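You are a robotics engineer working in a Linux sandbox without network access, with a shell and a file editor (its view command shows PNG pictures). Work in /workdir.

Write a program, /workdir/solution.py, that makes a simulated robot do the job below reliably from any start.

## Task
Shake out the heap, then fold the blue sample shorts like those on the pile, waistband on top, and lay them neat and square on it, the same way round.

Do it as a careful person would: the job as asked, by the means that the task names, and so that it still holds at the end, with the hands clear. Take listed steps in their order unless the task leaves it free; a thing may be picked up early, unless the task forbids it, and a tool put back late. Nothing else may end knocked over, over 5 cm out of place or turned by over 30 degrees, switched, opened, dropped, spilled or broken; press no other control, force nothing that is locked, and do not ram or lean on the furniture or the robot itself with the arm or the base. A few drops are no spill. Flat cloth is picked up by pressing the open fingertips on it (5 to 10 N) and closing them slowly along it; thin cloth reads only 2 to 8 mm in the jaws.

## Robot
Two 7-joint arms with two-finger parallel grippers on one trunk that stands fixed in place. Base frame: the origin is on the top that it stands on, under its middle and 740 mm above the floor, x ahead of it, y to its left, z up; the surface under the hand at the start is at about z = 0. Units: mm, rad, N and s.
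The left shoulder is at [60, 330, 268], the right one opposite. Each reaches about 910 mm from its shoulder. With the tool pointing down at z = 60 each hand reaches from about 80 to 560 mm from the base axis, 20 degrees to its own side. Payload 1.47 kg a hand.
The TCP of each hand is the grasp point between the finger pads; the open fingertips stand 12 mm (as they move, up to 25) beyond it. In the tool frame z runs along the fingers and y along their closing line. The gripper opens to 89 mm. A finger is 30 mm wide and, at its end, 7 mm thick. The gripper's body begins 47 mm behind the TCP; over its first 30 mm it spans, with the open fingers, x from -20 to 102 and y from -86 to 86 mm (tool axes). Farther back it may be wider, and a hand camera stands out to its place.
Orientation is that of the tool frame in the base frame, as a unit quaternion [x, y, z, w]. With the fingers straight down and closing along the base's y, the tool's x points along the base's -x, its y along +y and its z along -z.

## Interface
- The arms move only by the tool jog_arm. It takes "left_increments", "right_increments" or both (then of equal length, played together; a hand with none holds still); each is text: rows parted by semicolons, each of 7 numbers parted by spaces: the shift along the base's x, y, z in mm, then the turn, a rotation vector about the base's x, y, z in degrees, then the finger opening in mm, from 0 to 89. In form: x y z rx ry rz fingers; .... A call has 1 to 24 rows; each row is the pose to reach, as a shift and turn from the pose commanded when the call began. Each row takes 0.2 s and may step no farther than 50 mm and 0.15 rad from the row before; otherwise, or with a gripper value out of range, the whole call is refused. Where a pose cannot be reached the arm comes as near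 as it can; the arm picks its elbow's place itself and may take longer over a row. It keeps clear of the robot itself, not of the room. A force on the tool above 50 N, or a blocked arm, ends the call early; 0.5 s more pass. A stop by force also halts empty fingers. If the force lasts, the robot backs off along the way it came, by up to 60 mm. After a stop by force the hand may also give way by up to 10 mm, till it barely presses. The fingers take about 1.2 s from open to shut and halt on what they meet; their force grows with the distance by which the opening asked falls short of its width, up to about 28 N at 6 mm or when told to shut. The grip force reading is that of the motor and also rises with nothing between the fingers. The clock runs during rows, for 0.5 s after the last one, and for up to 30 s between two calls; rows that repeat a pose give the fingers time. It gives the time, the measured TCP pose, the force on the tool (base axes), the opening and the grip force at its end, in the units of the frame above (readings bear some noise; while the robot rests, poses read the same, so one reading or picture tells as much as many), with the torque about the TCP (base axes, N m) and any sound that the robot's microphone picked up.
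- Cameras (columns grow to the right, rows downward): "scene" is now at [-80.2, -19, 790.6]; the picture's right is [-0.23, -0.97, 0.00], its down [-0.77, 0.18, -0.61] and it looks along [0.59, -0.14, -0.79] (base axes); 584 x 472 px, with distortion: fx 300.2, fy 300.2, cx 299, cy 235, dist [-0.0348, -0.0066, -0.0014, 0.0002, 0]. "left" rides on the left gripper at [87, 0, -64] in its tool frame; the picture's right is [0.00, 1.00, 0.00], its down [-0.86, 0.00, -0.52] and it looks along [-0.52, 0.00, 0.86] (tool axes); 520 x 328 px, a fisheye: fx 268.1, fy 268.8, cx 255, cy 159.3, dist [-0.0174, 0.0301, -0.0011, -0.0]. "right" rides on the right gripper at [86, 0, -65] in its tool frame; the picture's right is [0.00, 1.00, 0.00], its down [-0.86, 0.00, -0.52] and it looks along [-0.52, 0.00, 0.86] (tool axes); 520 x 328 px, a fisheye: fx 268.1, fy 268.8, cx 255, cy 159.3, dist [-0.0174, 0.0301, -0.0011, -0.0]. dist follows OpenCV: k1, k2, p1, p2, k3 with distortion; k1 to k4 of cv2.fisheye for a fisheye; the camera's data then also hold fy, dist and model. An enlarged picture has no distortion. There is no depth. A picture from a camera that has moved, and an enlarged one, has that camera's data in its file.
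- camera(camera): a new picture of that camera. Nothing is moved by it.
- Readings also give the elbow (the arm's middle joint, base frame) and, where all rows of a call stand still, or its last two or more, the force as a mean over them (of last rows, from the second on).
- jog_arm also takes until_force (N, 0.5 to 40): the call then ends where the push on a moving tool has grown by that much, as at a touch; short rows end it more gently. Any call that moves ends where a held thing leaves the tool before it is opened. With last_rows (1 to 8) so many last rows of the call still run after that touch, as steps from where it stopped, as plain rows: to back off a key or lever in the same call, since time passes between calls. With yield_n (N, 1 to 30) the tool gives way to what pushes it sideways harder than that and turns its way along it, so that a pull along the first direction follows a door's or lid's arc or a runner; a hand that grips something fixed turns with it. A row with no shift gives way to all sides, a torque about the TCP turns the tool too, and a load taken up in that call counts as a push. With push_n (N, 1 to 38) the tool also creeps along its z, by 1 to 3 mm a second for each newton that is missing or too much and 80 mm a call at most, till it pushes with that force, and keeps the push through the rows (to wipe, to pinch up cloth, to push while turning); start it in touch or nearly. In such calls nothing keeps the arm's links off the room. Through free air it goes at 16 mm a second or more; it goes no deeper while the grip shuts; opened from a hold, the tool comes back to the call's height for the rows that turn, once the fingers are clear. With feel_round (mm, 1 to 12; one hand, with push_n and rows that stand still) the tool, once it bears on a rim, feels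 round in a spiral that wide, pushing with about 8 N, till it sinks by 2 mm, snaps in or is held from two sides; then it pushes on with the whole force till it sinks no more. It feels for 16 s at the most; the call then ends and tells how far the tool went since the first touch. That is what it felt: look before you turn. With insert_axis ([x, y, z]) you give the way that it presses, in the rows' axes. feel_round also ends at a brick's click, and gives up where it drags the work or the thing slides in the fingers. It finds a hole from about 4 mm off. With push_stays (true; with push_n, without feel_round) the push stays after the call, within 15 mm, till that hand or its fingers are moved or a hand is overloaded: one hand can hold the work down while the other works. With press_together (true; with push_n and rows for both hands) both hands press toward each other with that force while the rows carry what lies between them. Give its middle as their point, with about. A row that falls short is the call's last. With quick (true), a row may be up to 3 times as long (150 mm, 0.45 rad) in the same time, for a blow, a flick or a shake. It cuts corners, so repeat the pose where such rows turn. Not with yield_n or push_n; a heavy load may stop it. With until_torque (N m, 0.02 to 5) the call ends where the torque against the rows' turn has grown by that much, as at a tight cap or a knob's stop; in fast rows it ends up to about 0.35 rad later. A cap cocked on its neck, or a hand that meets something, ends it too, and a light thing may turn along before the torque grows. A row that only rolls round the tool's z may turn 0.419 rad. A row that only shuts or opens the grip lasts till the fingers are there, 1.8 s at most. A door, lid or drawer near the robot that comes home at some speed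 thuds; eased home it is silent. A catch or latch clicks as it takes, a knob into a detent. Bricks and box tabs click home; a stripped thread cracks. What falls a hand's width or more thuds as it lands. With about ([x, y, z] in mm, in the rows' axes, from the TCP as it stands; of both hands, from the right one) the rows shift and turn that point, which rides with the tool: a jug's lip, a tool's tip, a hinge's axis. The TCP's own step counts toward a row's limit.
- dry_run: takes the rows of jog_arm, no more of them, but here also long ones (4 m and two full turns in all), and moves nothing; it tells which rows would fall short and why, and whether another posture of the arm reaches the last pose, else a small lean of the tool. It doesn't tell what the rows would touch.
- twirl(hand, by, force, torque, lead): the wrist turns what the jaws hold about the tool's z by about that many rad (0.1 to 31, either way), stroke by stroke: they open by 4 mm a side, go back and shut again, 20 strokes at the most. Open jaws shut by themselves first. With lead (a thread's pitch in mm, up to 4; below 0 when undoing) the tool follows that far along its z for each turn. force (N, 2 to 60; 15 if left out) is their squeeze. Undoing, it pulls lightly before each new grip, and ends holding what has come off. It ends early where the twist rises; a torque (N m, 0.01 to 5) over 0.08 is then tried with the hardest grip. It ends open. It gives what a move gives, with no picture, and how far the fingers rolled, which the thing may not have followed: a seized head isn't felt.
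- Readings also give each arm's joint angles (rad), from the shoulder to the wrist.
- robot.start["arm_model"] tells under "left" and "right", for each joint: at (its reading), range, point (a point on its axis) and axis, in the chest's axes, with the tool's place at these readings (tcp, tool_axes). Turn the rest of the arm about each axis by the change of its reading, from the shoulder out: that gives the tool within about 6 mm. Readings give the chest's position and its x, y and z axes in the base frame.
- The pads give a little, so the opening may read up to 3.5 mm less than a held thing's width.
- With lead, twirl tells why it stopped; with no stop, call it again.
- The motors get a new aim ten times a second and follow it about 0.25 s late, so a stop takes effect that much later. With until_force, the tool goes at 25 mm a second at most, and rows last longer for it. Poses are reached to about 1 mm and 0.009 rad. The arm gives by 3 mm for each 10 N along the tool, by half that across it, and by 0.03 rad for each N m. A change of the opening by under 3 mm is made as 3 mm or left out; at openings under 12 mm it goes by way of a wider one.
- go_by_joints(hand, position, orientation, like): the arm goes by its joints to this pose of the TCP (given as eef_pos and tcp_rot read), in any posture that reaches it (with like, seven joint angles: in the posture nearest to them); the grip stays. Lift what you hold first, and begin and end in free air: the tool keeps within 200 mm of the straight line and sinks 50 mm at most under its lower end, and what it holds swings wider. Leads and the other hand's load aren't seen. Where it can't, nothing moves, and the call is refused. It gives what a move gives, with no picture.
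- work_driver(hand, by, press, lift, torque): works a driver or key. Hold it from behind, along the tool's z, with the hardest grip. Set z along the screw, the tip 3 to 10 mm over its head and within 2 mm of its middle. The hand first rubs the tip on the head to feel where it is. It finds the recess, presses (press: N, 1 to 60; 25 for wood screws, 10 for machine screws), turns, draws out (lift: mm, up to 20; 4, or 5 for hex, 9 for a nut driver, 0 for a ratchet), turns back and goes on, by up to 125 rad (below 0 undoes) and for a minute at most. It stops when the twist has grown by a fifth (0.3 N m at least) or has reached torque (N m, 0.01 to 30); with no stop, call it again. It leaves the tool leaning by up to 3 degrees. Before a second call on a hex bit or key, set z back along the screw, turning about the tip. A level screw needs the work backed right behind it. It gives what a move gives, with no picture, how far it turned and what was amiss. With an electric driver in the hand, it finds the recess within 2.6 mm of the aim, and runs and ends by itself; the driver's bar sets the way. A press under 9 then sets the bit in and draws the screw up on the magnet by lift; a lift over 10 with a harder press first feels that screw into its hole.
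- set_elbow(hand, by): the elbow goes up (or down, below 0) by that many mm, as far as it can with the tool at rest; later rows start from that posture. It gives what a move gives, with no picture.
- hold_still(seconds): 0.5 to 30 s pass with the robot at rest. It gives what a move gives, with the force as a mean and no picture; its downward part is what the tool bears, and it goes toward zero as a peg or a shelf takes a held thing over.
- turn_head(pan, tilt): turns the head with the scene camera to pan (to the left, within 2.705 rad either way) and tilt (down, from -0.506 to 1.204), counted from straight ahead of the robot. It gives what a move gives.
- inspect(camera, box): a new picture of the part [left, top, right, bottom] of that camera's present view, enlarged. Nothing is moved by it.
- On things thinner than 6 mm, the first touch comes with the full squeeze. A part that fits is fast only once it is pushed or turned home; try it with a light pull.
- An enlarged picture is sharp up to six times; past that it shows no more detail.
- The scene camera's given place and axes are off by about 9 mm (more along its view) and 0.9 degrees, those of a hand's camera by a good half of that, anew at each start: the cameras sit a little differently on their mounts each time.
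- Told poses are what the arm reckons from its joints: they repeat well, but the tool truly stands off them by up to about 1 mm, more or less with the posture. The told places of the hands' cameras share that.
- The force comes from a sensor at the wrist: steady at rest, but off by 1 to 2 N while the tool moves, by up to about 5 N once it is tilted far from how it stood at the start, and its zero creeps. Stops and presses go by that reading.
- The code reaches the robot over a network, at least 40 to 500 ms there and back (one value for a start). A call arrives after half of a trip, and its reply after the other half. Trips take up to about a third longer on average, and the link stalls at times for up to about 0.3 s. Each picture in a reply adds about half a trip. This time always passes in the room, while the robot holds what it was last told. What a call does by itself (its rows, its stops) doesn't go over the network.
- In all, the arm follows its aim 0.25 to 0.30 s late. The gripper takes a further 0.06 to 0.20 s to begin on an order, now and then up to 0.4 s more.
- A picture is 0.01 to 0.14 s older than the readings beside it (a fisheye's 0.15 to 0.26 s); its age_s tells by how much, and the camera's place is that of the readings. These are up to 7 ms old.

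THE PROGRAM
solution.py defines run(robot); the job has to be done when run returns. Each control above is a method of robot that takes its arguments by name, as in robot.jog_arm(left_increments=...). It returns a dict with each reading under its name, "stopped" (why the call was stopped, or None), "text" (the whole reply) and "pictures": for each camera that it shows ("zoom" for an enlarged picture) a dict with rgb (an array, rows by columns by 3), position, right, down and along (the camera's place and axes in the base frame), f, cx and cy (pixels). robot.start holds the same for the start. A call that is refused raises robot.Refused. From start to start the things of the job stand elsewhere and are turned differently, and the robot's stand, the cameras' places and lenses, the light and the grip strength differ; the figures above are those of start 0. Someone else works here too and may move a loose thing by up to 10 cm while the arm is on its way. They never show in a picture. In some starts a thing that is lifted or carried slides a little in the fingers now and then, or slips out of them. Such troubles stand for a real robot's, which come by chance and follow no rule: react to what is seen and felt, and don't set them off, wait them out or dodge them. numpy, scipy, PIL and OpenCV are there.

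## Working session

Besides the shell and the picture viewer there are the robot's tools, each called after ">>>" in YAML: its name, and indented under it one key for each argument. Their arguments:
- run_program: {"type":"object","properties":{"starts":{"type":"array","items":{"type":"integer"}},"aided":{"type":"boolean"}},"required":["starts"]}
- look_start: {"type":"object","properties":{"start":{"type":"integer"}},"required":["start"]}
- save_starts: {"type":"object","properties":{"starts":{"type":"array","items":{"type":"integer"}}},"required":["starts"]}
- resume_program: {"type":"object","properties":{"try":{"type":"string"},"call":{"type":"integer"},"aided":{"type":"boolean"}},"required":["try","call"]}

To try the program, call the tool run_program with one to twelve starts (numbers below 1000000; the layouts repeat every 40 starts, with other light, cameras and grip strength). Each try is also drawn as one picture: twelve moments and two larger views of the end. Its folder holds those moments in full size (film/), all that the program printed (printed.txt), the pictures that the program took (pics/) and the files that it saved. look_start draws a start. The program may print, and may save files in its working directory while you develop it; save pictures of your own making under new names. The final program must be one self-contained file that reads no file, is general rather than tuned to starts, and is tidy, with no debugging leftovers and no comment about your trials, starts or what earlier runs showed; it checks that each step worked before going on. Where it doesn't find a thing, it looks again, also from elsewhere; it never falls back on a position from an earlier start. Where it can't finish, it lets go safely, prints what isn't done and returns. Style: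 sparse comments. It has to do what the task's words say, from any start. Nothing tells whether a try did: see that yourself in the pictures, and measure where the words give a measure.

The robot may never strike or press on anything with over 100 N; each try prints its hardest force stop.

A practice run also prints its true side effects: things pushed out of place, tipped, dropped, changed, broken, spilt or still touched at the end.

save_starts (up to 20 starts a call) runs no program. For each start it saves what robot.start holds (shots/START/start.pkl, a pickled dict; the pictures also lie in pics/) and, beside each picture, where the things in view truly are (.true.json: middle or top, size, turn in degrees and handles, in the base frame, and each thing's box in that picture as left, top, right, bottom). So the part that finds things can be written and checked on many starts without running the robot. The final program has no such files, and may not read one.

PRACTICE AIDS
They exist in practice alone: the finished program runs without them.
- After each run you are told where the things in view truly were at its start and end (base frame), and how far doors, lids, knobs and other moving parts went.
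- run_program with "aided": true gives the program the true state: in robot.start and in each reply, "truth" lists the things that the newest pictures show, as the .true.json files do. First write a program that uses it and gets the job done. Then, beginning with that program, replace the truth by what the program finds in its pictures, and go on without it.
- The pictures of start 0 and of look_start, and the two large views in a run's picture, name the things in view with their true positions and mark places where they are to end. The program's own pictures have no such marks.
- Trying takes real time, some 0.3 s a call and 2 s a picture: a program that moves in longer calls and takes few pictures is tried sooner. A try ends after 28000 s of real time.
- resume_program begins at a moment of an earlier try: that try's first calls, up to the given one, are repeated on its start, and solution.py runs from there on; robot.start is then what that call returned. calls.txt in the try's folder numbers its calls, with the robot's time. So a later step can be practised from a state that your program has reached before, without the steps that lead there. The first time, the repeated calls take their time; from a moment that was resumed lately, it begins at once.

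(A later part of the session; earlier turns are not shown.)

```bash
cd /workdir && cat src/a_geom.py src/c_motion.py
```

```text
"""Shake out the blue shorts, fold them like those on the pile and lay them on it."""
import time
from contextlib import suppress
from itertools import permutations, takewhile

import cv2
import numpy as np
from scipy.ndimage import map_coordinates, maximum_filter1d, minimum_filter1d
from scipy.optimize import least_squares, minimize
from scipy.spatial.transform import Rotation as Rot

HANDS = ('left', 'right')
SIDES = (('left', 1), ('right', -1))
SIDE = dict(SIDES)
OTHER = {'left': 'right', 'right': 'left'}
SHOULDER = {'left': np.array([60., 330., 268.]), 'right': np.array([60., -330., 268.])}
UP = np.array([0., 0., 1.])


class Retry(Exception):
    """A step did not work; the garment has to be taken up again."""


class Missed(Retry):
    """A pinch came up empty; the garment still lies as it did."""


class Stuck(Exception):
    """The job cannot be finished."""


def unit(v):
    v = np.asarray(v, float)
    return v / (np.linalg.norm(v, axis=-1, keepdims=True) + 1e-9)


def at(p, z):
    return np.array([p[0], p[1], z], float)


def gap(p, q):
    return float(np.hypot(p[0] - q[0], p[1] - q[1]))


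def heading(v):
    return float(np.degrees(np.arctan2(v[1], v[0])))


def way(degrees):
    return np.array([np.cos(np.radians(degrees)), np.sin(np.radians(degrees)), 0.])


def wrap(angle, period=360):
    return (angle + period / 2) % period - period / 2


def bearing(hand, p):
    return heading(at(p, 0) - SHOULDER[hand])


class Frame:
    """A level frame on the table."""

    def __init__(self, origin, yaw):
        self.origin, self.yaw = at(origin, 0), float(yaw)
        self.x, self.y = way(yaw), way(yaw + 90)

    def point(self, x, y, z=0.):
        return self.origin + x * self.x + y * self.y + z * UP

    def world(self, xy, z=0.):
        return self.origin + np.asarray(xy, float) @ np.array([self.x, self.y]) + z * UP

    def local(self, p):
        return (np.asarray(p, float)[..., :2] - self.origin[:2]) @ np.array([self.x[:2], self.y[:2]]).T


# ---------------------------------------------------------------- moving

UPPER_ARM, FOREARM, TOOL, WRIST_OFFSET = 297.7, 351.2, 247., 76.
WRIST_RANGE = (215., 615.)
WALL_CLEARANCE = 142.
EXTRA_LEANS = np.arange(-60, 61, 1.5)
PARKED = {'left': np.array([450., 420., 380.]), 'right': np.array([640., -440., 380.])}
OPEN = 89
MAX_TWIST = 160
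# Balls (x, y, z in the tool frame, radius) that fill the gripper, its camera and the wrist.
HAND_BALLS = np.array([(0, 45, -70, 34), (0, -45, -70, 34), (85, 0, -80, 30), (75, 0, -125, 40), (0, 0, -150, 50),
                       (0, 0, -235, 50)], float)


def tool_rotation(face, lean):
    """Fingers down with the hand camera toward face, then tipped by the level vector lean (degrees)."""
    upright = Rot.from_matrix(np.column_stack([way(face), way(face - 90), -UP]))
    return Rot.from_rotvec(np.cross(lean, UP), degrees=True) * upright


def easy_face(hand, p, ridge):
    """Of the two faces that pinch up a ridge with this heading, the one that twists the wrist less."""
    return bearing(hand, p) + wrap(ridge - bearing(hand, p), 180)


def line_faces(holds):
    """Faces for the first of these two-handed holds, along the hands' line, that suit all of them."""
    lines = np.array([heading(hold['left'] - hold['right']) for hold in holds])

    def twist(hand, flip):
        angles = np.unwrap(lines + flip - [bearing(hand, hold[hand]) for hold in holds], period=360)
        return np.abs(angles - angles[0] + wrap(angles[0])).max()

    flips = [(0, 0), (180, 180), (0, 180)] + [(180, 0)] * (gap(*holds[0].values()) > 260)
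    best = min(flips, key=lambda pair: max(map(twist, HANDS, pair)))
    log('twists', [round(twist(h, f)) for h, f in zip(HANDS, best)])  # DEV
    return {hand: lines[0] + flip for hand, flip in zip(HANDS, best)}


def level(x, span, z):
    return {hand: (x, side * span / 2, z) for hand, side in SIDES}


def lean_apart(points, extra=0):
    """For two hands close together: the leans that keep their wrists apart."""
    line = at(points['right'] - points['left'], 0)
    return {hand: side * unit(line) * (extra + max(0, 250 - np.linalg.norm(line)) / 6) for hand, side in SIDES}


def from_side(hand, p, opening=OPEN):
    """The waypoint for a hand that reaches in from its own side, with its camera underneath."""
    return p, 90 * SIDE[hand], 70 * way(-90 * SIDE[hand]), opening


def arm_shape(hand, p, leans):
    """The wrist as seen from the shoulder and the place of the raised elbow, for each lean."""
    tilt = np.radians(np.linalg.norm(leans, axis=-1, keepdims=True))
    pointing = np.sin(tilt) * unit(leans) - np.cos(tilt) * UP
    flange = p - TOOL * pointing - SHOULDER[hand]
    wrist = flange - WRIST_OFFSET * unit(np.cross(pointing, np.cross(UP, flange)))
    length = np.linalg.norm(wrist, axis=-1, keepdims=True)
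    bend = np.clip((UPPER_ARM ** 2 + length ** 2 - FOREARM ** 2) / (2 * UPPER_ARM * length), -1, 1)
    rise = np.arcsin(wrist[..., 2:] / length) + np.arccos(bend)
    elbow = np.cos(rise) * unit(wrist * [1, 1, 0]) + np.sin(rise) * UP
    return wrist, SHOULDER[hand] + UPPER_ARM * elbow


def arms_apart(poses):
    """The free distance between the two arms at {hand: (position, face, lean)}."""
    balls = []
    for hand, (p, face, lean) in poses.items():
        wrist, elbow = arm_shape(hand, p, lean)
        balls.append(np.vstack([p + tool_rotation(face, lean).apply(HAND_BALLS[:, :3]),
                                np.linspace(SHOULDER[hand] + wrist, elbow, 5)]))
    radii = np.append(HAND_BALLS[:, 3], [50] * 5)
    return (np.linalg.norm(balls[0][:, None] - balls[1], axis=-1) - radii[:, None] - radii).min()


class Arms:
    """Both hands, moved through waypoints (position, face, lean, opening); None keeps a value."""

    def __init__(self, robot):
        self.robot, self.last, self.table = robot, robot.start, None
        self.opening = {hand: OPEN for hand in HANDS}

    def position(self, hand):
        return np.array(self.last[hand + '_eef_pos'], float)

    def rotation(self, hand):
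        return Rot.from_quat(self.last[hand + '_tcp_rot'])

    def force(self, hand):
        return np.array(self.last[hand + '_contact_force'], float)

    def width(self, hand):
        return self.last[hand + '_width']

    def stance(self, hand):
        x, _, z = self.rotation(hand).as_matrix().T
        lean = unit(at(z, 0)) * np.degrees(np.arccos(np.clip(-z[2], -1, 1)))
        return heading(Rot.from_rotvec(np.cross(UP, lean), degrees=True).apply(x)), lean

    def leans(self, hand, p, lean=0., along=None):
        """Leans round the wished one, and by how many mm each overstretches the arm or nears the wall."""
        p = np.asarray(p, float)[..., None, :]
        out = unit((p - SHOULDER[hand]) * [1, 1, 0])
        leans = lean + EXTRA_LEANS[:, None] * (out if along is None else way(along))
        wrist, elbow = arm_shape(hand, p, leans)
        length = np.linalg.norm(wrist, axis=-1)
        excess = (np.abs(length - np.clip(length, *WRIST_RANGE)) + np.maximum(0, 130 - (wrist * out).sum(-1))
                  + np.maximum(0, WALL_CLEARANCE - self.clearance(elbow)) / 2)
        most = np.maximum(55 + np.maximum(0, p[..., 2] - 600) / 8, np.linalg.norm(lean))
        return leans, excess + np.maximum(0, np.linalg.norm(leans, axis=-1) - most) * 10

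    def clearance(self, elbow):
        return self.table.wall - self.table.local(elbow)[..., 1] if self.table else np.inf

    def fit_lean(self, hand, p, lean=0., along=None):
        leans, excess = self.leans(hand, p, lean, along)
        return leans[np.argmin(excess + 0.2 * np.abs(EXTRA_LEANS))]

    def strain(self, hand, p, lean=0.):
        """The lean in degrees that places need, with a surcharge next to the robot's own parts."""
        parts = ((SHOULDER[hand], 190 - p[..., 2] / 15), (SHOULDER[OTHER[hand]], 280), (np.zeros(3), 190))
        near = sum(np.maximum(0, room - np.linalg.norm((p - part)[..., :2], axis=-1)) for part, room in parts)
        near += np.maximum(0, 160 - p[..., 0])
        return near + np.min(6 * self.leans(hand, p, lean)[1] + np.abs(EXTRA_LEANS), axis=-1)

    def jog(self, paths, **options):
        """Plays rows (position, rotation, opening); False if the arms did not get through them."""
        for first in range(0, len(next(iter(paths.values()))), 24):
            rows = {}
            for hand, path in paths.items():
                origin, back = self.position(hand), self.rotation(hand).inv()
                part = path[first:first + 24]
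                rows[hand + '_increments'] = ';'.join(
                    ' '.join(f'{v:.2f}' for v in (*(p - origin), *(q * back).as_rotvec(degrees=True), w))
                    for p, q, w in part)
                self.opening[hand] = part[-1][2]
            self.last = self.robot.jog_arm(**rows, **options)
            log_jog(self, {h: path[first:first + 24][-1] for h, path in paths.items()})  # DEV
            if self.last['stopped'] or 'out of reach' in self.last['text']:
                return False
        return True

    def move(self, routes, step=45, hold=0, **options):
        """Moves the hands together through their waypoints, by step mm a row; False if the way is not free."""
        quick = step > 48
        poses = {h: (self.position(h), *self.stance(h)) for h in HANDS}
        nearest = min(0, arms_apart(poses) - 5)
        now = {h: (self.position(h), *self.stance(h), self.opening[h]) for h in routes}
        paths = {h: [(now[h][0], self.rotation(h), now[h][3])] for h in routes}
        least = {h: min(WALL_CLEARANCE - 24, self.clearance(arm_shape(h, now[h][0], now[h][2])[1]) - 5) for h in routes}
        for leg in zip(*routes.values()):
            goal = {}
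            for h, waypoint in zip(routes, leg):
                p, face, lean, w = (old if new is None else new for old, new in zip(now[h], waypoint))
                out = bearing(h, now[h][0])
                now[h] = (now[h][0], out + wrap(now[h][1] - out), *now[h][2:])
                out += wrap(bearing(h, p) - out)
                goal[h] = (np.array(p, float), out + wrap(face - out), self.fit_lean(h, p, lean), w)
            count = 1 + int(max(max(np.linalg.norm(goal[h][0] - now[h][0]) / step, abs(goal[h][1] - now[h][1]) / 44)
                                for h in routes) - 0.01)
            for t in np.arange(1, count + 1) / count:
                steps = {}
                for h in routes:
                    p, face, lean = (a + (b - a) * t for a, b in zip(now[h][:3], goal[h][:3]))
                    lean = self.fit_lean(h, p, lean)
                    if self.clearance(arm_shape(h, p, lean)[1]) < least[h]:
                        log('BLOCKED wall', h, p)  # DEV
                        return False
                    poses[h] = p, face, lean
                    turned = tool_rotation(face, lean)
                    steps[h] = p - paths[h][-1][0], (turned * paths[h][-1][1].inv()).as_rotvec()
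                if arms_apart(poses) < nearest:
                    log('BLOCKED arms', round(arms_apart(poses)), poses)  # DEV
                    return False
                parts = 1 + int(max(np.linalg.norm(turn) for _, turn in steps.values()) / (0.4 if quick else 0.135))
                for h, (shift, turn) in steps.items():
                    p, q, _ = paths[h][-1]
                    paths[h] += [(p + shift * u, Rot.from_rotvec(turn * u) * q, goal[h][3])
                                 for u in np.arange(1, parts + 1) / parts]
            now = goal
        if quick:
            options['quick'] = True
        return self.jog({h: path[1:] + path[-1:] * hold for h, path in paths.items()}, **options)

    def unwind(self, hand, p):
        """Goes by the joints to an upright pose with the elbow on top and the wrist mid-range."""
        out = bearing(hand, p)
        swing = np.radians(out) * (1 if hand == 'right' else -1)
        self.last = self.robot.go_by_joints(
            hand=hand, position=[float(v) for v in p], like=[swing, 0, 0, 1.7, 0, 1.2, 0],
            orientation=[float(v) for v in tool_rotation(out, np.zeros(3)).as_quat()])

    def park(self, hands=HANDS):
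        def go(movers):
            return self.move({h: [(at(self.position(h), max(190, self.position(h)[2])), None, None, None),
                                  (PARKED[h], bearing(h, PARKED[h]), 0, OPEN)] for h in movers}, step=120, hold=1)

        if not go(hands):
            for hand in hands * 2:
                go([hand])
        for hand in hands:
            if abs(self.last[hand + '_joint angles'][2]) > 0.7 and self.position(hand)[2] > 150:
                self.unwind(hand, PARKED[hand])

    def span(self):
        return gap(self.position('left'), self.position('right'))

    def across(self, place, stations, leans=None, step=45, hold=0):
        """Carries with both hands through stations {hand: (x, y, z)}, the grips turning with their line."""
        def polar(left, right, near):
            return np.array([*(left + right) / 2, gap(left, right), near + wrap(heading(left - right) - near),
                             left[2] - right[2]])

        first = last = polar(*map(self.position, HANDS), 0)
        routes = {hand: [] for hand in HANDS}
        for station, lean in zip(stations, leans or [0] * len(stations)):
            goal = polar(*(place.point(*station[hand]) for hand in HANDS), last[4])
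            parts = 1 + int(max(abs(goal[4] - last[4]) / 25, np.linalg.norm((goal - last)[:3]) / (3 * step)))
            for *middle, span, line, rise in np.linspace(last, goal, parts + 1)[1:]:
                points = {hand: middle + side * (span * way(line) + rise * UP) / 2 for hand, side in SIDES}
                faces = {}
                for hand, p in points.items():
                    before, after = bearing(hand, self.position(hand)), bearing(hand, p)
                    twist = wrap(self.stance(hand)[0] - before) + line - first[4] - wrap(after - before)
                    faces[hand] = after + np.clip(twist, -MAX_TWIST, MAX_TWIST)
                for hand, pose in self.side_by_side(points, faces, lean).items():
                    routes[hand].append((*pose, 0))
            last = goal
        self.carry(routes, step=step, hold=hold)

    def side_by_side(self, points, faces, lean):
        """Poses for both hands, leaning apart as far as they have to."""
        for extra in range(0, 33, 4):
            poses = {h: (p, faces[h], self.fit_lean(h, p, lean + lean_apart(points, extra)[h])) for h, p in points.items()}
            if arms_apart(poses) > 14:
                break
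        return poses

    def come_down(self, spots):
        """Brings each hand's fingertips just over its spot (position, face, opening)."""
        routes, apart = {}, lean_apart({hand: spots.get(hand, [self.position(hand)])[0] for hand in HANDS})
        for hand, (p, face, opening) in spots.items():
            lean = self.fit_lean(hand, p + 30 * UP, (len(spots) - 1) * (apart[hand] @ way(face)) * way(face), face)
            routes[hand] = [(p + z * UP, face, lean, opening) for z in (150, 70, 30 if opening else 38)]
        if not (self.move({hand: route[:2] for hand, route in routes.items()}, step=100, hold=1)
                and self.move({hand: route[2:] for hand, route in routes.items()}, step=20)):
            raise Missed('a hand did not get to the cloth')

    def pinch(self, spots):
        """Presses the open fingertips on the cloth and closes them slowly along it."""
        self.come_down(spots)
        widest = max(self.opening[hand] for hand in spots)
        widths = [widest] * 3 + list(np.arange(widest, 15, -7)) + [0] * 2
        self.press({hand: np.minimum(widths, self.opening[hand]) for hand in spots})
        loose = [hand for hand in spots if self.holds(hand) and self.last[hand + '_grip_force'] < 15]
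        if loose:
            self.press({hand: [self.width(hand) + 3.2, 0, 0] for hand in loose})
        if not all(map(self.holds, spots)):
            raise Missed('a pinch came up empty')

    def press(self, openings):
        self.jog({h: [(self.position(h), self.rotation(h), w) for w in widths] for h, widths in openings.items()}, push_n=8.5)

    def slide(self, hand, p, face, shift):
        """Presses the shut fingers on the cloth and draws it over the table."""
        self.come_down({hand: (p, face, 0)})
        steps = [0] * 4 + list(np.linspace(0, 1, 2 + int(np.linalg.norm(shift) / 12))) + [1]
        self.jog({hand: [(self.position(hand) + t * shift, self.rotation(hand), 0) for t in steps]}, push_n=5)
        self.park([hand])

    def holds(self, hand):
        return self.opening[hand] == 0 and self.width(hand) > 1

    def check_hold(self):
        if not all(map(self.holds, self.shut())):
            raise Retry('the cloth slipped out of the fingers')

    def carry(self, routes, **options):
        done = self.move(routes, **options)
        self.check_hold()
        if not done and 'until_force' not in options:
            raise Retry('the hands did not get where they should')

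    def shut(self):
        return [hand for hand in HANDS if self.opening[hand] == 0]

    def lift(self, z, step=45):
        self.carry({hand: [(at(self.position(hand), z), None, None, 0)] for hand in self.shut()}, step=step)

    def middle(self):
        """The frame under the two hands, with its y toward the left one."""
        left, right = map(self.position, HANDS)
        return Frame((left + right) / 2, heading(left - right) - 90)

    def set_opening(self, hand, opening):
        self.jog({hand: [(self.position(hand), self.rotation(hand), opening)]})

    def shake(self, sway=45, ease=0):
        """Shakes up and down and to and fro; the hands pump toward each other and end closer by ease."""
        place = self.middle()
        swings = [(-sway, 0.6, -80), (sway, 0.15, 0)] * 2 + [(0, 0.6, -80), (0, 0.5, 0)]
        self.move({h: [(self.position(h) + place.point(x, -SIDE[h] * y * ease, z) - place.origin, None, None, 0)
                       for x, y, z in swings] for h in self.shut()}, step=145, hold=2)
        self.check_hold()

    def widen(self, extra, **options):
        shift = extra / 2 * self.middle().y
        self.carry({h: [(self.position(h) + side * shift, None, None, 0)] for h, side in SIDES}, step=10, **options)

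    def stretch(self, span):
        """Draws the hands apart to the span, or till the cloth is taut."""
        if span > self.span() + 10:
            self.widen(span - self.span(), until_force=5)
            if self.last['stopped']:
                self.widen(-7)

    def let_go(self, hands, drift=0):
        self.jog({h: [(self.position(h) + t * drift, self.rotation(h), 50) for t in (0, 0.3, 0.65, 1)[:1 + 3 * np.any(drift)]]
                  for h in hands})
        self.park(hands)
```

```bash
cd /workdir && cat src/e_job.py
```

```text
# ---------------------------------------------------------------- the job

INSET = 16          # how far inside an edge the fingers close
FOLD = 216          # from the waistband to the crosswise fold
MAX_STEPS = 40
PACKET = np.array([259., 230.])
HEM_SPAN = 480
TRAIL = 260         # how far behind the hands the lowest part comes to lie
HIGH = 750          # height of the hand that the cloth hangs from
VIEWS = (130, -40)  # how far ahead of the hanging cloth the free hand looks at its tip
WAY_DOWN = ((100, 265, 40), (55, 170, 35), (-66, 78, 25), (-101, 72, 22))   # y on the pile, height, lean


class Job:
    """Each step looks at the lying shorts, does one thing and returns the next step with the frame it left them in."""

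    def __init__(self, robot):
        self.robot, self.arms = robot, Arms(robot)
        self.pile = None
        self.holds, self.missed = [], []

    def get_ready(self):
        arms = self.arms
        arms.unwind('left', (450, 300, 300))
        start, rotation = arms.position('right'), arms.rotation('right')
        clear = np.array([600., -400., 330.])
        arms.jog({'right': [(start + (clear - start) * t, rotation, OPEN) for t in (1 / 3, 2 / 3, 1, 1)]}, quick=True)
        arms.unwind('right', clear)
        self.eye = Eye(self.robot)
        for spots in (((560, 20, 190), (560, -330, 190)), ((430, 250, 170), (430, -150, 220)), PARKED.values()):
            arms.move({h: [(p, bearing(h, p), 0, OPEN)] for h, p in zip(HANDS, spots)}, step=120, hold=2)
            for hand in HANDS:
                self.eye.sight_fingers(arms.position(hand), arms.rotation(hand), arms.width(hand))
        self.eye.calibrate()
        log('fix', np.degrees(self.eye.fix[:3]) * 10, self.eye.fix[3:], len(self.eye.sightings))  # DEV

    def search(self, look, thing):
        """What a look finds; failing that, it looks again with the head turned."""
        found = look()
        for gaze in (*GAZES[1:], GAZES[0]):
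            if found:
                break
            self.eye.turn(*gaze)
            found = look()
        if not found:
            raise Stuck(f'{thing} could not be found')
        return found

    def survey(self):
        """Finds the table and the pile, or sees that the pile still lies where it did."""
        cam = self.eye.whole()
        blue, green, red = colours(cam, self.eye.tint)
        bare = largest(from_above(cam, green | blue, 0))
        table = self.arms.table = self.arms.table or Table(bare)
        pile = from_above(cam, red, 34) & (table.local(MAP_XY) > 0).all(-1)
        pile = cv2.morphologyEx(pile.astype(np.uint8), cv2.MORPH_OPEN, disc(4)) > 0
        if self.pile:
            moved = (pile & (self.room.pile < -18)) | (from_above(cam, green, 34) & (self.room.pile > 18))
            if moved.sum() * CELL ** 2 < 1200:
                return self.pile
            frames = [Frame(self.pile.point(x, y), self.pile.yaw + turn)
                      for x, y in np.mgrid[-120:121:15, -120:121:15].reshape(2, -1).T for turn in range(-32, 33, 8)]
        elif pile.any():
            frames = frames_over(largest(pile), FOLDED, range(0, 360, 4))
        else:
            return None
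        frame, misfit = fit_outline(pile, FOLDED, frames, hidden=from_above(cam, blue, 34))
        log('table', table.origin, table.yaw, table.wall, 'pile', frame.origin, frame.yaw, misfit)  # DEV
        if misfit > 8:
            return self.pile
        self.pile, self.room = frame, Room(self.arms, bare, frame)
        self.cam0 = cam; save_job(self)  # DEV
        return frame

    def lying(self):
        surface = np.dstack([MAP_XY, self.room.ground + 7])
        return self.search(lambda: self.eye.shape(surface, self.room.view), 'the shorts')

    def hanging(self):
        """Points of the hanging cloth: their depth under the hands and their offset to the left."""
        hands = self.arms.shut()
        top = np.mean([self.arms.position(h) for h in hands], 0)
        left = self.arms.middle().y if len(hands) == 2 else way(heading(top - self.eye.told['position']) + 90)
        grid = np.stack(np.mgrid[40:600:5, -280:281:5], -1)
        surface = top + grid @ np.array([-UP, left])
        cam = self.eye.close_up(surface[::8, ::8].reshape(-1, 3))
        points = grid[largest(sample(cam, colours(cam, self.eye.tint)[0], surface) > 0.5)]
        if len(points) < 300:
            raise Retry('the shorts do not hang in view')
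        return points

    def pinch(self, spots):
        """Pinches at {hand: (point, face)}, and remembers where the fingers came up empty."""
        try:
            self.arms.pinch({h: (self.room.on_ground(p), face, 44) for h, (p, face) in spots.items()})
        except Missed:
            self.missed += [p for h, (p, _) in spots.items() if not self.arms.holds(h)]
            raise
        self.missed = []

    def misses_near(self, points):
        return sum((np.linalg.norm(points - p, axis=1) < 70 for p in self.missed), np.zeros(len(points)))

    def pinch_spots(self, shape, bulk):
        """For each place on the outline: where to pinch it, and a surcharge. A thick heap seems larger than it is."""
        far = np.maximum(0, -(shape.inward * unit(shape.edge - self.eye.told['position'][:2])).sum(1))
        misses = self.misses_near(shape.edge)
        spots = shape.edge + (INSET + 6 * far + bulk * (8 + 22 * far) + 12 * misses)[:, None] * shape.inward
        spots, deeper = self.room.off_edges(spots, shape.inward)
        return spots, 25 * misses + 0.7 * deeper

    def shake_out(self, widest):
        """Lifts the cloth over the table with both hands, draws it taut, shakes it and eases it to that span."""
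        arms = self.arms
        needs = dict(under=[(0, 0)], holds=[level(45, widest + 60, 520), level(-45, widest + 60, 440)])
        _, place = self.room.arrange([(None, yaw, (yaw / 15) ** 2, needs) for yaw in range(-40, 41, 10)])
        arms.lift(160, step=80)
        arms.across(place, [level(0, min(arms.span(), widest), 520)], step=80, hold=1)
        arms.stretch(widest + 80)
        arms.shake(ease=max(0, arms.span() - widest))
        snap_hang(self)  # DEV

    def lay(self, ways, step, drift=0, **needs):
        """Takes the cloth that hangs from both hands along the best of the ways down, toward the robot, and lets go.

        Each way is a list of (x, z) with further needs. The frame returned has its x toward the trailing edge."""
        arms, options = self.arms, []
        for way_down, more in ways:
            stations = [level(x, min(arms.span(), 390 + x), z) for x, z in way_down]
            options += [(stations, yaw, (yaw / 20) ** 2, dict(needs, holds=stations, **more)) for yaw in range(-60, 61, 6)]
        (start, *way_down), place = self.room.arrange(options)
        log('lay', start['left'], place.origin, place.yaw)  # DEV
        arms.across(place, [{h: at(p, 470) for h, p in start.items()}, start], step=70, hold=4)
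        arms.across(place, [self.room.raised(place, station) for station in way_down], step=step)
        arms.let_go(HANDS, -drift * place.x)
        return place

    def take_up(self, shape, wish, bulk=0.2):
        """Lifts the cloth by one point; returns the hand that holds it."""
        spots, cost = self.pinch_spots(shape, bulk)
        cost = np.array([cost + wish + self.room.lone_cost(hand, spots) for hand in HANDS])
        which, i = np.unravel_index(np.argmin(cost), cost.shape)
        hand = HANDS[which]
        log('take one %.2f' % shape.share)  # DEV
        snap_shape(shape, 'lie', [spots[i]])  # DEV
        self.pinch({hand: (spots[i], easy_face(hand, spots[i], heading(shape.inward[i])))})
        self.arms.lift(220, step=80)
        return hand

    def hang_place(self):
        """A place well inside the table over which both arms can pass the cloth between them."""
        places = np.stack(np.mgrid[330:560:10., -220:60:10., :1], -1).reshape(-1, 3)
        cost = 3 * np.maximum(0, 150 - lookup(self.room.top, places))
        for hand, side in SIDES:
            poses = [((0, 0, HIGH), 0), ((0, 130, 620), 0), ((0, 240, 520), 0), ((-45, 240, 440), 0)]
            poses += [((x, 185, z), from_side(hand, None)[2]) for x in VIEWS for z in (260, 520)]
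            cost += sum(self.arms.strain(hand, places + np.multiply(p, (1, side, 1)), lean) for p, lean in poses) / 4
        log('hang place', places[np.argmin(cost)], cost.min())  # DEV
        return places[np.argmin(cost)]

    def hand_over(self, holder, top, length):
        """Raises one hand while the other sinks beneath it and lets go, so that the cloth hardly swings."""
        arms, free = self.arms, OTHER[holder]
        release = top + [0, SIDE[free] * 0.22 * length, -0.9 * length]
        arms.carry({holder: [(top, 90 * SIDE[holder], 0, 0)], free: [from_side(free, release, 0)]}, step=60)
        arms.set_opening(free, 50)
        arms.carry({free: [from_side(free, release + [30, SIDE[free] * 100, -20])]})

    def lowest_tip(self, holder, length):
        """Where the hanging cloth ends, as the free hand's camera sees it from two places level with it."""
        arms, free = self.arms, OTHER[holder]
        top = arms.position(holder)
        z, rays = top[2] - length, []
        for _ in range(8):
            z = np.clip(z, HIGH - 590, HIGH - 200)
            arms.carry({free: [from_side(free, at(top, z + 60) + [VIEWS[len(rays)], SIDE[free] * 185, 0])]}, hold=1)
            eye, sight = self.eye.sight_tip(free, top)
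            if sight is not None and abs(sight[2] - eye[2]) < 25:
                rays.append((eye, unit(sight - eye)))
            z = z + 110 if sight is None else sight[2]
            if len(rays) == 2:
                tip, rays = meeting_point(rays), []
                save_views(self, holder, tip)  # DEV
                if gap(tip, top) < 140:
                    return tip
        save_views(self, holder, None)  # DEV
        raise Retry('the tip of the hanging shorts cannot be seen')

    def catch_tip(self, holder, length):
        """Takes the lowest tip of the hanging cloth with the free hand, from below; returns how far down it was."""
        arms, free = self.arms, OTHER[holder]
        for rise in (24, 31, 38):
            tip = self.lowest_tip(holder, length)
            route = [from_side(free, tip + [0, SIDE[free] * y, z]) for y, z in ((110, -25), (-10, -28), (-10, rise))]
            arms.carry({free: route}, step=42, hold=1)
            hand_photo(self, free, 'at')  # DEV
            arms.set_opening(free, 0)
            log('CATCH', rise, 'w', arms.width(free), 'g', arms.last[free + '_grip_force'])  # DEV
            length = np.linalg.norm(arms.position(holder) - arms.position(free))
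            if arms.holds(free):
                return length
            arms.carry({free: route[::-1]})
        raise Retry('the hanging tip could not be caught')

    def shake_open(self, holder):
        """Passes the cloth from hand to hand by its lowest tip, till it hangs from both outer hem corners.

        Hung by any corner, a hem corner is lowest."""
        arms, place, free = self.arms, self.hang_place(), OTHER[holder]
        arms.carry({holder: [(at(place, HIGH), 90 * SIDE[holder], 0, 0)]}, step=70)
        arms.shake(sway=0)
        arms.carry({free: [from_side(free, place + [VIEWS[0], SIDE[free] * 260, 380])]}, step=100)
        expected = 400
        for _ in range(6):
            snap_hang(self)  # DEV
            length = self.catch_tip(holder, expected)
            span = min(0.88 * length, HEM_SPAN)
            arms.carry({h: [(place + [0, side * span / 2, 520], 90 * side, 0, 0)] for h, side in SIDES}, step=60)
            arms.shake()
            snap_hang(self)  # DEV
            points = self.hanging()
            bottom = [points[np.abs(points[:, 1] - y) < 8, 0].max(initial=0) for y in np.linspace(-0.23, 0.23, 5) * span]
            log('BOTTOM', round(length), bottom)  # DEV
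            if length > 490 and min(bottom) > 255:
                return points
            if min(bottom) == 0:
                raise Retry('the shorts do not hang between the hands')
            if arms.last['clock'] > _LIMIT[0]: raise Stuck('time')  # DEV
            holder, expected = OTHER[holder], 535
            self.hand_over(holder, at(place, HIGH), length)
        raise Retry('the shorts do not open')

    def lay_by_hems(self, points):
        """Lays the shorts that hang from their hems so that the waistband lies free."""
        length = min(points[:, 0].max(), 350)
        # Drawn in over the table's edge, the lowest part cannot tuck under.
        ways = [([(x, 420), (x, length - 115), (70, length - 115), (0, LOW)],
                 dict(beyond=[(x - 60, y) for y in (-130, 0, 130)])) for x in range(380, 570, 60)]
        cloth = points[::len(points) // 60] * [(TRAIL + 20) / points[:, 0].max(), 1]
        self.holds.append('hems')
        return self.lay(ways, 42, cloth=cloth, pairs=[[(TRAIL, 125), (TRAIL, -125)]])

    def waist_hold(self, shape, expected):
        """Where left and right pinch the ends of the waistband and to which side the legs lie, or None."""
        ends = shape.waistband(expected)
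        repeats = len(list(takewhile('waist'.__eq__, self.holds[::-1])))
        if ends is None or shape.share < (0.42, 0.7, 0.85, np.inf)[repeats] or self.misses_near(ends).max() > 1:
            return None
        along = unit(ends[1] - ends[0])
        down, inward = along @ [[0, 1], [-1, 0]], np.array([along, -along])
        spots = ends + 18 * inward + 24 * down + 10 * self.misses_near(ends)[:, None] * (inward + down)
        spots, _ = self.room.off_edges(spots, inward)
        cost, side = min((self.room.pair_cost(*spots[::side]), side) for side in (1, -1))
        log('waist cost', round(cost), round(gap(*ends)), round(gap(*spots)))  # DEV
        return (spots[::side], side) if cost < 200 and gap(*spots) > 175 else None

    def spread(self, shape, spots, side):
        """Takes both ends of the waistband and draws the shorts out flat, the legs away from the robot."""
        log('take waist %.2f' % shape.share, round(gap(*spots)), 'side', side)  # DEV
        snap_shape(shape, 'lie', spots)  # DEV
        hold = {h: at(p, 0) for h, p in zip(HANDS, spots)}
        faces = line_faces([hold, {h: np.array(p) for h, p in level(400, 260, 0).items()}])
        self.pinch({h: (p, faces[h]) for h, p in zip(HANDS, spots)})
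        self.holds.append('waist')
        self.shake_out(300)
        # Shorts that were turned over are let go from higher up, or the waistband would curl under.
        last, drift = ((35, 80), 45) if side < 0 else ((0, LOW), 0)
        ways = [([(x, 420), (x, 290), (290, 290), (70, 105), last], dict(beyond=[(x - 60, y) for y in (-150, 0, 150)]))
                for x in range(430, 560, 40)]
        return self.halve, self.lay(ways, 30, drift, cloth=scatter(WHOLE) - [25, 0], pairs=[[(-10, 0), (320, 0)]],
                                    bare=[(320, y) for y in (-70, 0, 70)])

    def open_out(self, shape, frame):
        """Spreads the shorts by their waistband if it lies free; otherwise shakes them open first."""
        if frame is None:
            frame, self.holds = Frame((0, 0), 0), ['nothing']
        x, y = frame.local(shape.edge).T
        last = self.holds[-1]
        expected = (last == 'hems') & (x > x.max() - 120) | (last == 'waist') & (x < x.min() + 100)
        hold = self.waist_hold(shape, expected)
        if hold:
            return self.spread(shape, *hold)
        wish = 250 * np.maximum(0, shape.fill - 0.29) + 40 * maximum_filter1d(shape.band, 31, mode='wrap')
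        if last != 'nothing':
            wish += (x if last == 'hems' else -x) / 3 - np.abs(y) / 2
        holder = self.take_up(shape, wish, np.clip((0.55 - shape.share) / 0.25, 0.2, 1))
        return self.open_out, self.lay_by_hems(self.shake_open(holder))

    def close_legs(self, frame, hems):
        """Slides the inner hem corner of one leg up to that of the other; returns their joint."""
        corners = frame.local(hems)
        mover = np.argmax(np.linalg.norm(corners - [corners[:, 0].max(), 0], axis=1))
        side = (1, -1)[mover]
        x, y = corners[1 - mover]
        joint = y if abs(y) < 35 else 0
        spot = frame.world(corners[mover] + [-25, side * 25])
        hand = min(HANDS, key=lambda h: self.room.pinch_cost(h, spot[:2]))
        shift = frame.point(max(x, corners[mover, 0]), joint + side * 8) - at(hems[mover], 0)
        self.arms.slide(hand, self.room.on_ground(spot), easy_face(hand, spot, frame.yaw), shift)
        return frame.point(x, joint + side * 4)

    def waist_frame(self, shape, frame):
        """The frame of the open shorts, by the corners of their waistband."""
        left, right = (shape.corner(frame.point(-15, y), 70) for y in (145, -145))
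        log('band', round(gap(left, right)))  # DEV
        if gap(left, right) < 255:
            raise Retry('the waistband does not lie straight')
        return Frame((left + right) / 2, heading(left - right) - 90)

    def halve(self, shape, frame):
        """Lifts the open shorts by their middle line, so that the halves hang together, and lays them down."""
        snap_shape(shape, 'open', lines=[frame.world(WHOLE)])  # DEV
        frame, joint = self.waist_frame(shape, frame), None
        if shape.share < 0.85:
            raise Retry('the shorts do not lie flat')
        for slides in range(4):
            frame = shape.stitches.centre_seam(frame) or frame
            frame = Frame(frame.point(shape.crossing(frame, 0), 0), frame.yaw)
            hems = shape.inner_hems(frame, joint)
            x, y = frame.local(hems).T
            snap_shape(shape, 'legs', hems, lines=[frame.world(WHOLE)])  # DEV
            log('hems', x, y)  # DEV
            if x.min() < 300 or x.max() < 330 or np.abs(y).max() > 130:
                raise Retry('the legs do not lie flat')
            if 'halve' in _STOP: return None, None  # DEV
            if gap(*hems) < 26:
                break
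            if slides == 3:
                raise Retry('the legs do not stay together')
            joint = self.close_legs(frame, hems)
            shape = self.lying()
        top = frame.local(shape.waist)
        top = top[(np.abs(top) < [45, 30]).all(1), 0]
        waist = frame.point(20 + max(0, np.median(top) if len(top) > 9 else 0), 0)
        back = Frame(frame.point(400, y.mean()), frame.yaw + 180)
        hem = min(x.min(), *(400 - shape.crossing(back, side) for side in (-28, 28)))
        log('hem', round(hem))  # DEV
        return self.stack, self.hang_halves(waist, frame.point(hem - 26, y.mean()))

    def hang_halves(self, waist, legs):
        arms, hold = self.arms, Frame((20, 10), 8)

        def stations(hands, span):
            return [{h: hold.point(x, y, z) for h, x in zip(hands, (0, span))}
                    for y, z in ((280, 260), (45, LOW + 5), (0, LOW))]

        options = []
        for hands, side in ((HANDS, -1), (HANDS[::-1], 1)):
            pinch = self.room.pair_cost(*(waist[:2], legs[:2])[::-side])
            needs = dict(cloth=scatter(HALF), grips=[(FOLD, 195), (FOLD, 22)], holds=stations(hands, 335))
            options += [(hands, yaw, pinch + (wrap(yaw + 90 - self.pile.yaw) / 20) ** 2, needs)
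                        for yaw in range(0, side * 121, side * 10)]
        hands, frame = self.room.arrange(options)
        spots = {h: self.room.on_ground(p) for h, p in zip(hands, (waist, legs))}
        faces = line_faces([spots] + [{h: frame.point(*s[h]) for h in HANDS} for s in stations(hands, 335)])
        arms.pinch({h: (spots[h], faces[h], opening) for h, opening in zip(hands, (58, 65))})
        log('widths waist %.1f legs %.1f' % tuple(arms.width(h) for h in hands))  # DEV
        arms.lift(200)
        start = stations(hands, arms.span())[0]
        arms.across(frame, [{h: at(p, 380) for h, p in start.items()}])
        arms.stretch(380)
        arms.shake()
        start, *way_down = stations(hands, arms.span())
        arms.across(frame, [start], hold=5)
        arms.across(frame, [self.room.raised(frame, s) for s in way_down], step=25)
        arms.let_go(HANDS)
        return frame

    def half_frame(self, shape, frame):
        """The frame of the halved shorts, with its x along their folded edge."""
        frame, misfit = fit_outline(shape.mask, HALF, frames_over(shape.mask, HALF, frame.yaw + np.arange(-30, 31, 5)))
        astray = -lookup(depth_map(polygon_mask(frame.world(HALF))), shape.edge).min()
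        log('half misfit %.1f astray %d' % (misfit, astray))  # DEV
        snap_half(self, frame, shape=shape)  # DEV
        if misfit > 10 or astray > 42:
            raise Retry('the halves do not lie on each other')
        xs = np.arange(25, 201, 25)
        slope, offset = np.polyfit(xs, [shape.crossing(Frame(frame.origin, frame.yaw + 90), -x) for x in xs], 1)
        frame = Frame(frame.point(0, offset), frame.yaw + np.degrees(slope))
        return Frame(frame.point(np.median([shape.crossing(frame, y) for y in range(20, 121, 20)]), 0), frame.yaw)

    def stack(self, shape, frame):
        """Lifts the halved shorts by the crosswise fold and draws them onto the pile, waistband on top."""
        arms, pile = self.arms, self.pile
        frame = self.half_frame(shape, frame)
        x, y = frame.local(shape.cells).T
        outer, widest = np.percentile(y[np.abs(x - FOLD) < 15], 99.5), np.percentile(y, 99.9)
        # A slightly slanted fold swings legs that lie too narrow outward.
        slant = np.clip((262 - widest) / 3.6, 0, 10)
        log('half width %d widest %d slant %.1f' % (outer, widest, slant))  # DEV
        if outer < 200 or widest < 215:
            raise Retry('the halves lie too narrow')
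        spots = {'left': self.room.on_ground(frame.point(FOLD + slant, max(outer - 25, 188))),
                 'right': self.room.on_ground(frame.point(FOLD - slant, 22))}
        span = gap(*spots.values())

        def station(y, z):
            return {'left': (span - 103, y - slant, z), 'right': (-103, y + slant, z)}

        stations = [station(y, z) for y, z, _ in WAY_DOWN]
        leans = [lean * pile.y for *_, lean in WAY_DOWN]
        faces = line_faces([spots] + [{h: pile.point(*s[h]) for h in HANDS} for s in stations])
        arms.pinch({h: (spots[h], faces[h], 58) for h in HANDS})
        arms.lift(320, step=40)
        pile = self.survey()
        arms.across(pile, [station(-60, 340)], step=40, hold=3)
        arms.across(pile, [station(WAY_DOWN[0][0], 310), stations[0]], leans[:1] * 2, step=30, hold=5)
        arms.across(pile, stations[1:], leans[1:], step=20)
        arms.let_go(HANDS)
        return self.inspect, pile

    def packet(self):
        surface = np.dstack([MAP_XY, np.full(MAP_XY.shape[:2], PILE_TOP + 15)])
        return self.eye.shape(surface, self.room.pile > -90, thickness=18)

    def inspect(self, *_):
        """Accepts the folded shorts if they have the pile's outline, size and place."""
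        shape = self.packet()
        if shape is None:
            raise Retry('the shorts do not lie on the pile')
        snap_packet(self, shape)  # DEV
        xy = self.pile.local(shape.cells)
        proud = np.array([-xy.min(0), xy.max(0)]) - PACKET / 2
        frame, misfit = fit_outline(shape.mask, FOLDED, [self.pile])
        astray = -lookup(depth_map(polygon_mask(frame.world(FOLDED))), shape.edge).min()
        log('packet', proud.ravel(), 'misfit %.1f astray %d turn %.1f' % (misfit, astray, frame.yaw - self.pile.yaw))  # DEV
        if proud.max() > 13 or proud.min() < -22 or proud.sum(0).min() < -23 or abs(frame.yaw - self.pile.yaw) > 6:
            raise Retry('the folded shorts are not square with the pile')
        if misfit > 8 or astray > 14:
            raise Retry('the fold is not neat')
        return None, None

    def put_down(self):
        """Gets whatever still hangs from a hand safely onto the table, and clears the hands."""
        arms = self.arms
        for _ in range(3):
            holding = [h for h in HANDS if arms.holds(h)]
            if all(arms.position(h)[2] < 130 and lookup(self.room.top, arms.position(h)) > 0 for h in holding):
                break
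            hand = max(holding, key=lambda h: arms.position(h)[2])
            with suppress(Retry, self.robot.Refused):
                arms.let_go([OTHER[hand]])
                arms.lift(max(400, arms.position(hand)[2]))
                needs = dict(under=[(0, 0)], bare=[(-60, 0), (60, 0), (0, -60), (0, 60)], holds=[{hand: (0, 0, 100)}])
                _, place = self.room.arrange([(None, 0, 0, needs)], near=(420, -150))
                arms.carry({hand: [(place.point(0, 0, z), bearing(hand, place.origin), 0, 0) for z in (600, 110)]})
        with suppress(self.robot.Refused):
            arms.let_go(HANDS)

    def work(self):
        self.get_ready()
        step, frame, misses = self.open_out, None, 0
        for _ in range(MAX_STEPS):
            self.search(self.survey, 'the pile')
            log('STEP', step.__name__, 'after call', _CALLS[0], 't', self.arms.last['clock'])  # DEV
            if self.arms.last['clock'] > _LIMIT[0] and step == self.open_out: raise Stuck('time')  # DEV
            try:
                step, frame = step(self.lying(), frame)
                misses = 0
            except (Retry, self.robot.Refused) as trouble:
                print(f'Trying again: {trouble}.')
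                log('RETRY', trouble)  # DEV
                misses += 1
                lies_open = step == self.halve and not self.arms.shut()
                self.put_down()
                if not isinstance(trouble, Missed) or misses > 2:
                    step, frame = self.open_out, frame if lies_open else None
            if step is None:
                return
        raise Stuck('the shorts did not come to lie neatly')


def run(robot):
    robot = Counted(robot)  # DEV
    job = Job(robot)
    try:
        job.work()
    except Exception as trouble:
        import traceback; log(traceback.format_exc())  # DEV
        job.put_down()
        print(f'Not done: the shorts are not folded on the pile, as {trouble}.')
    else:
        print('The shorts lie folded on the pile.')
```

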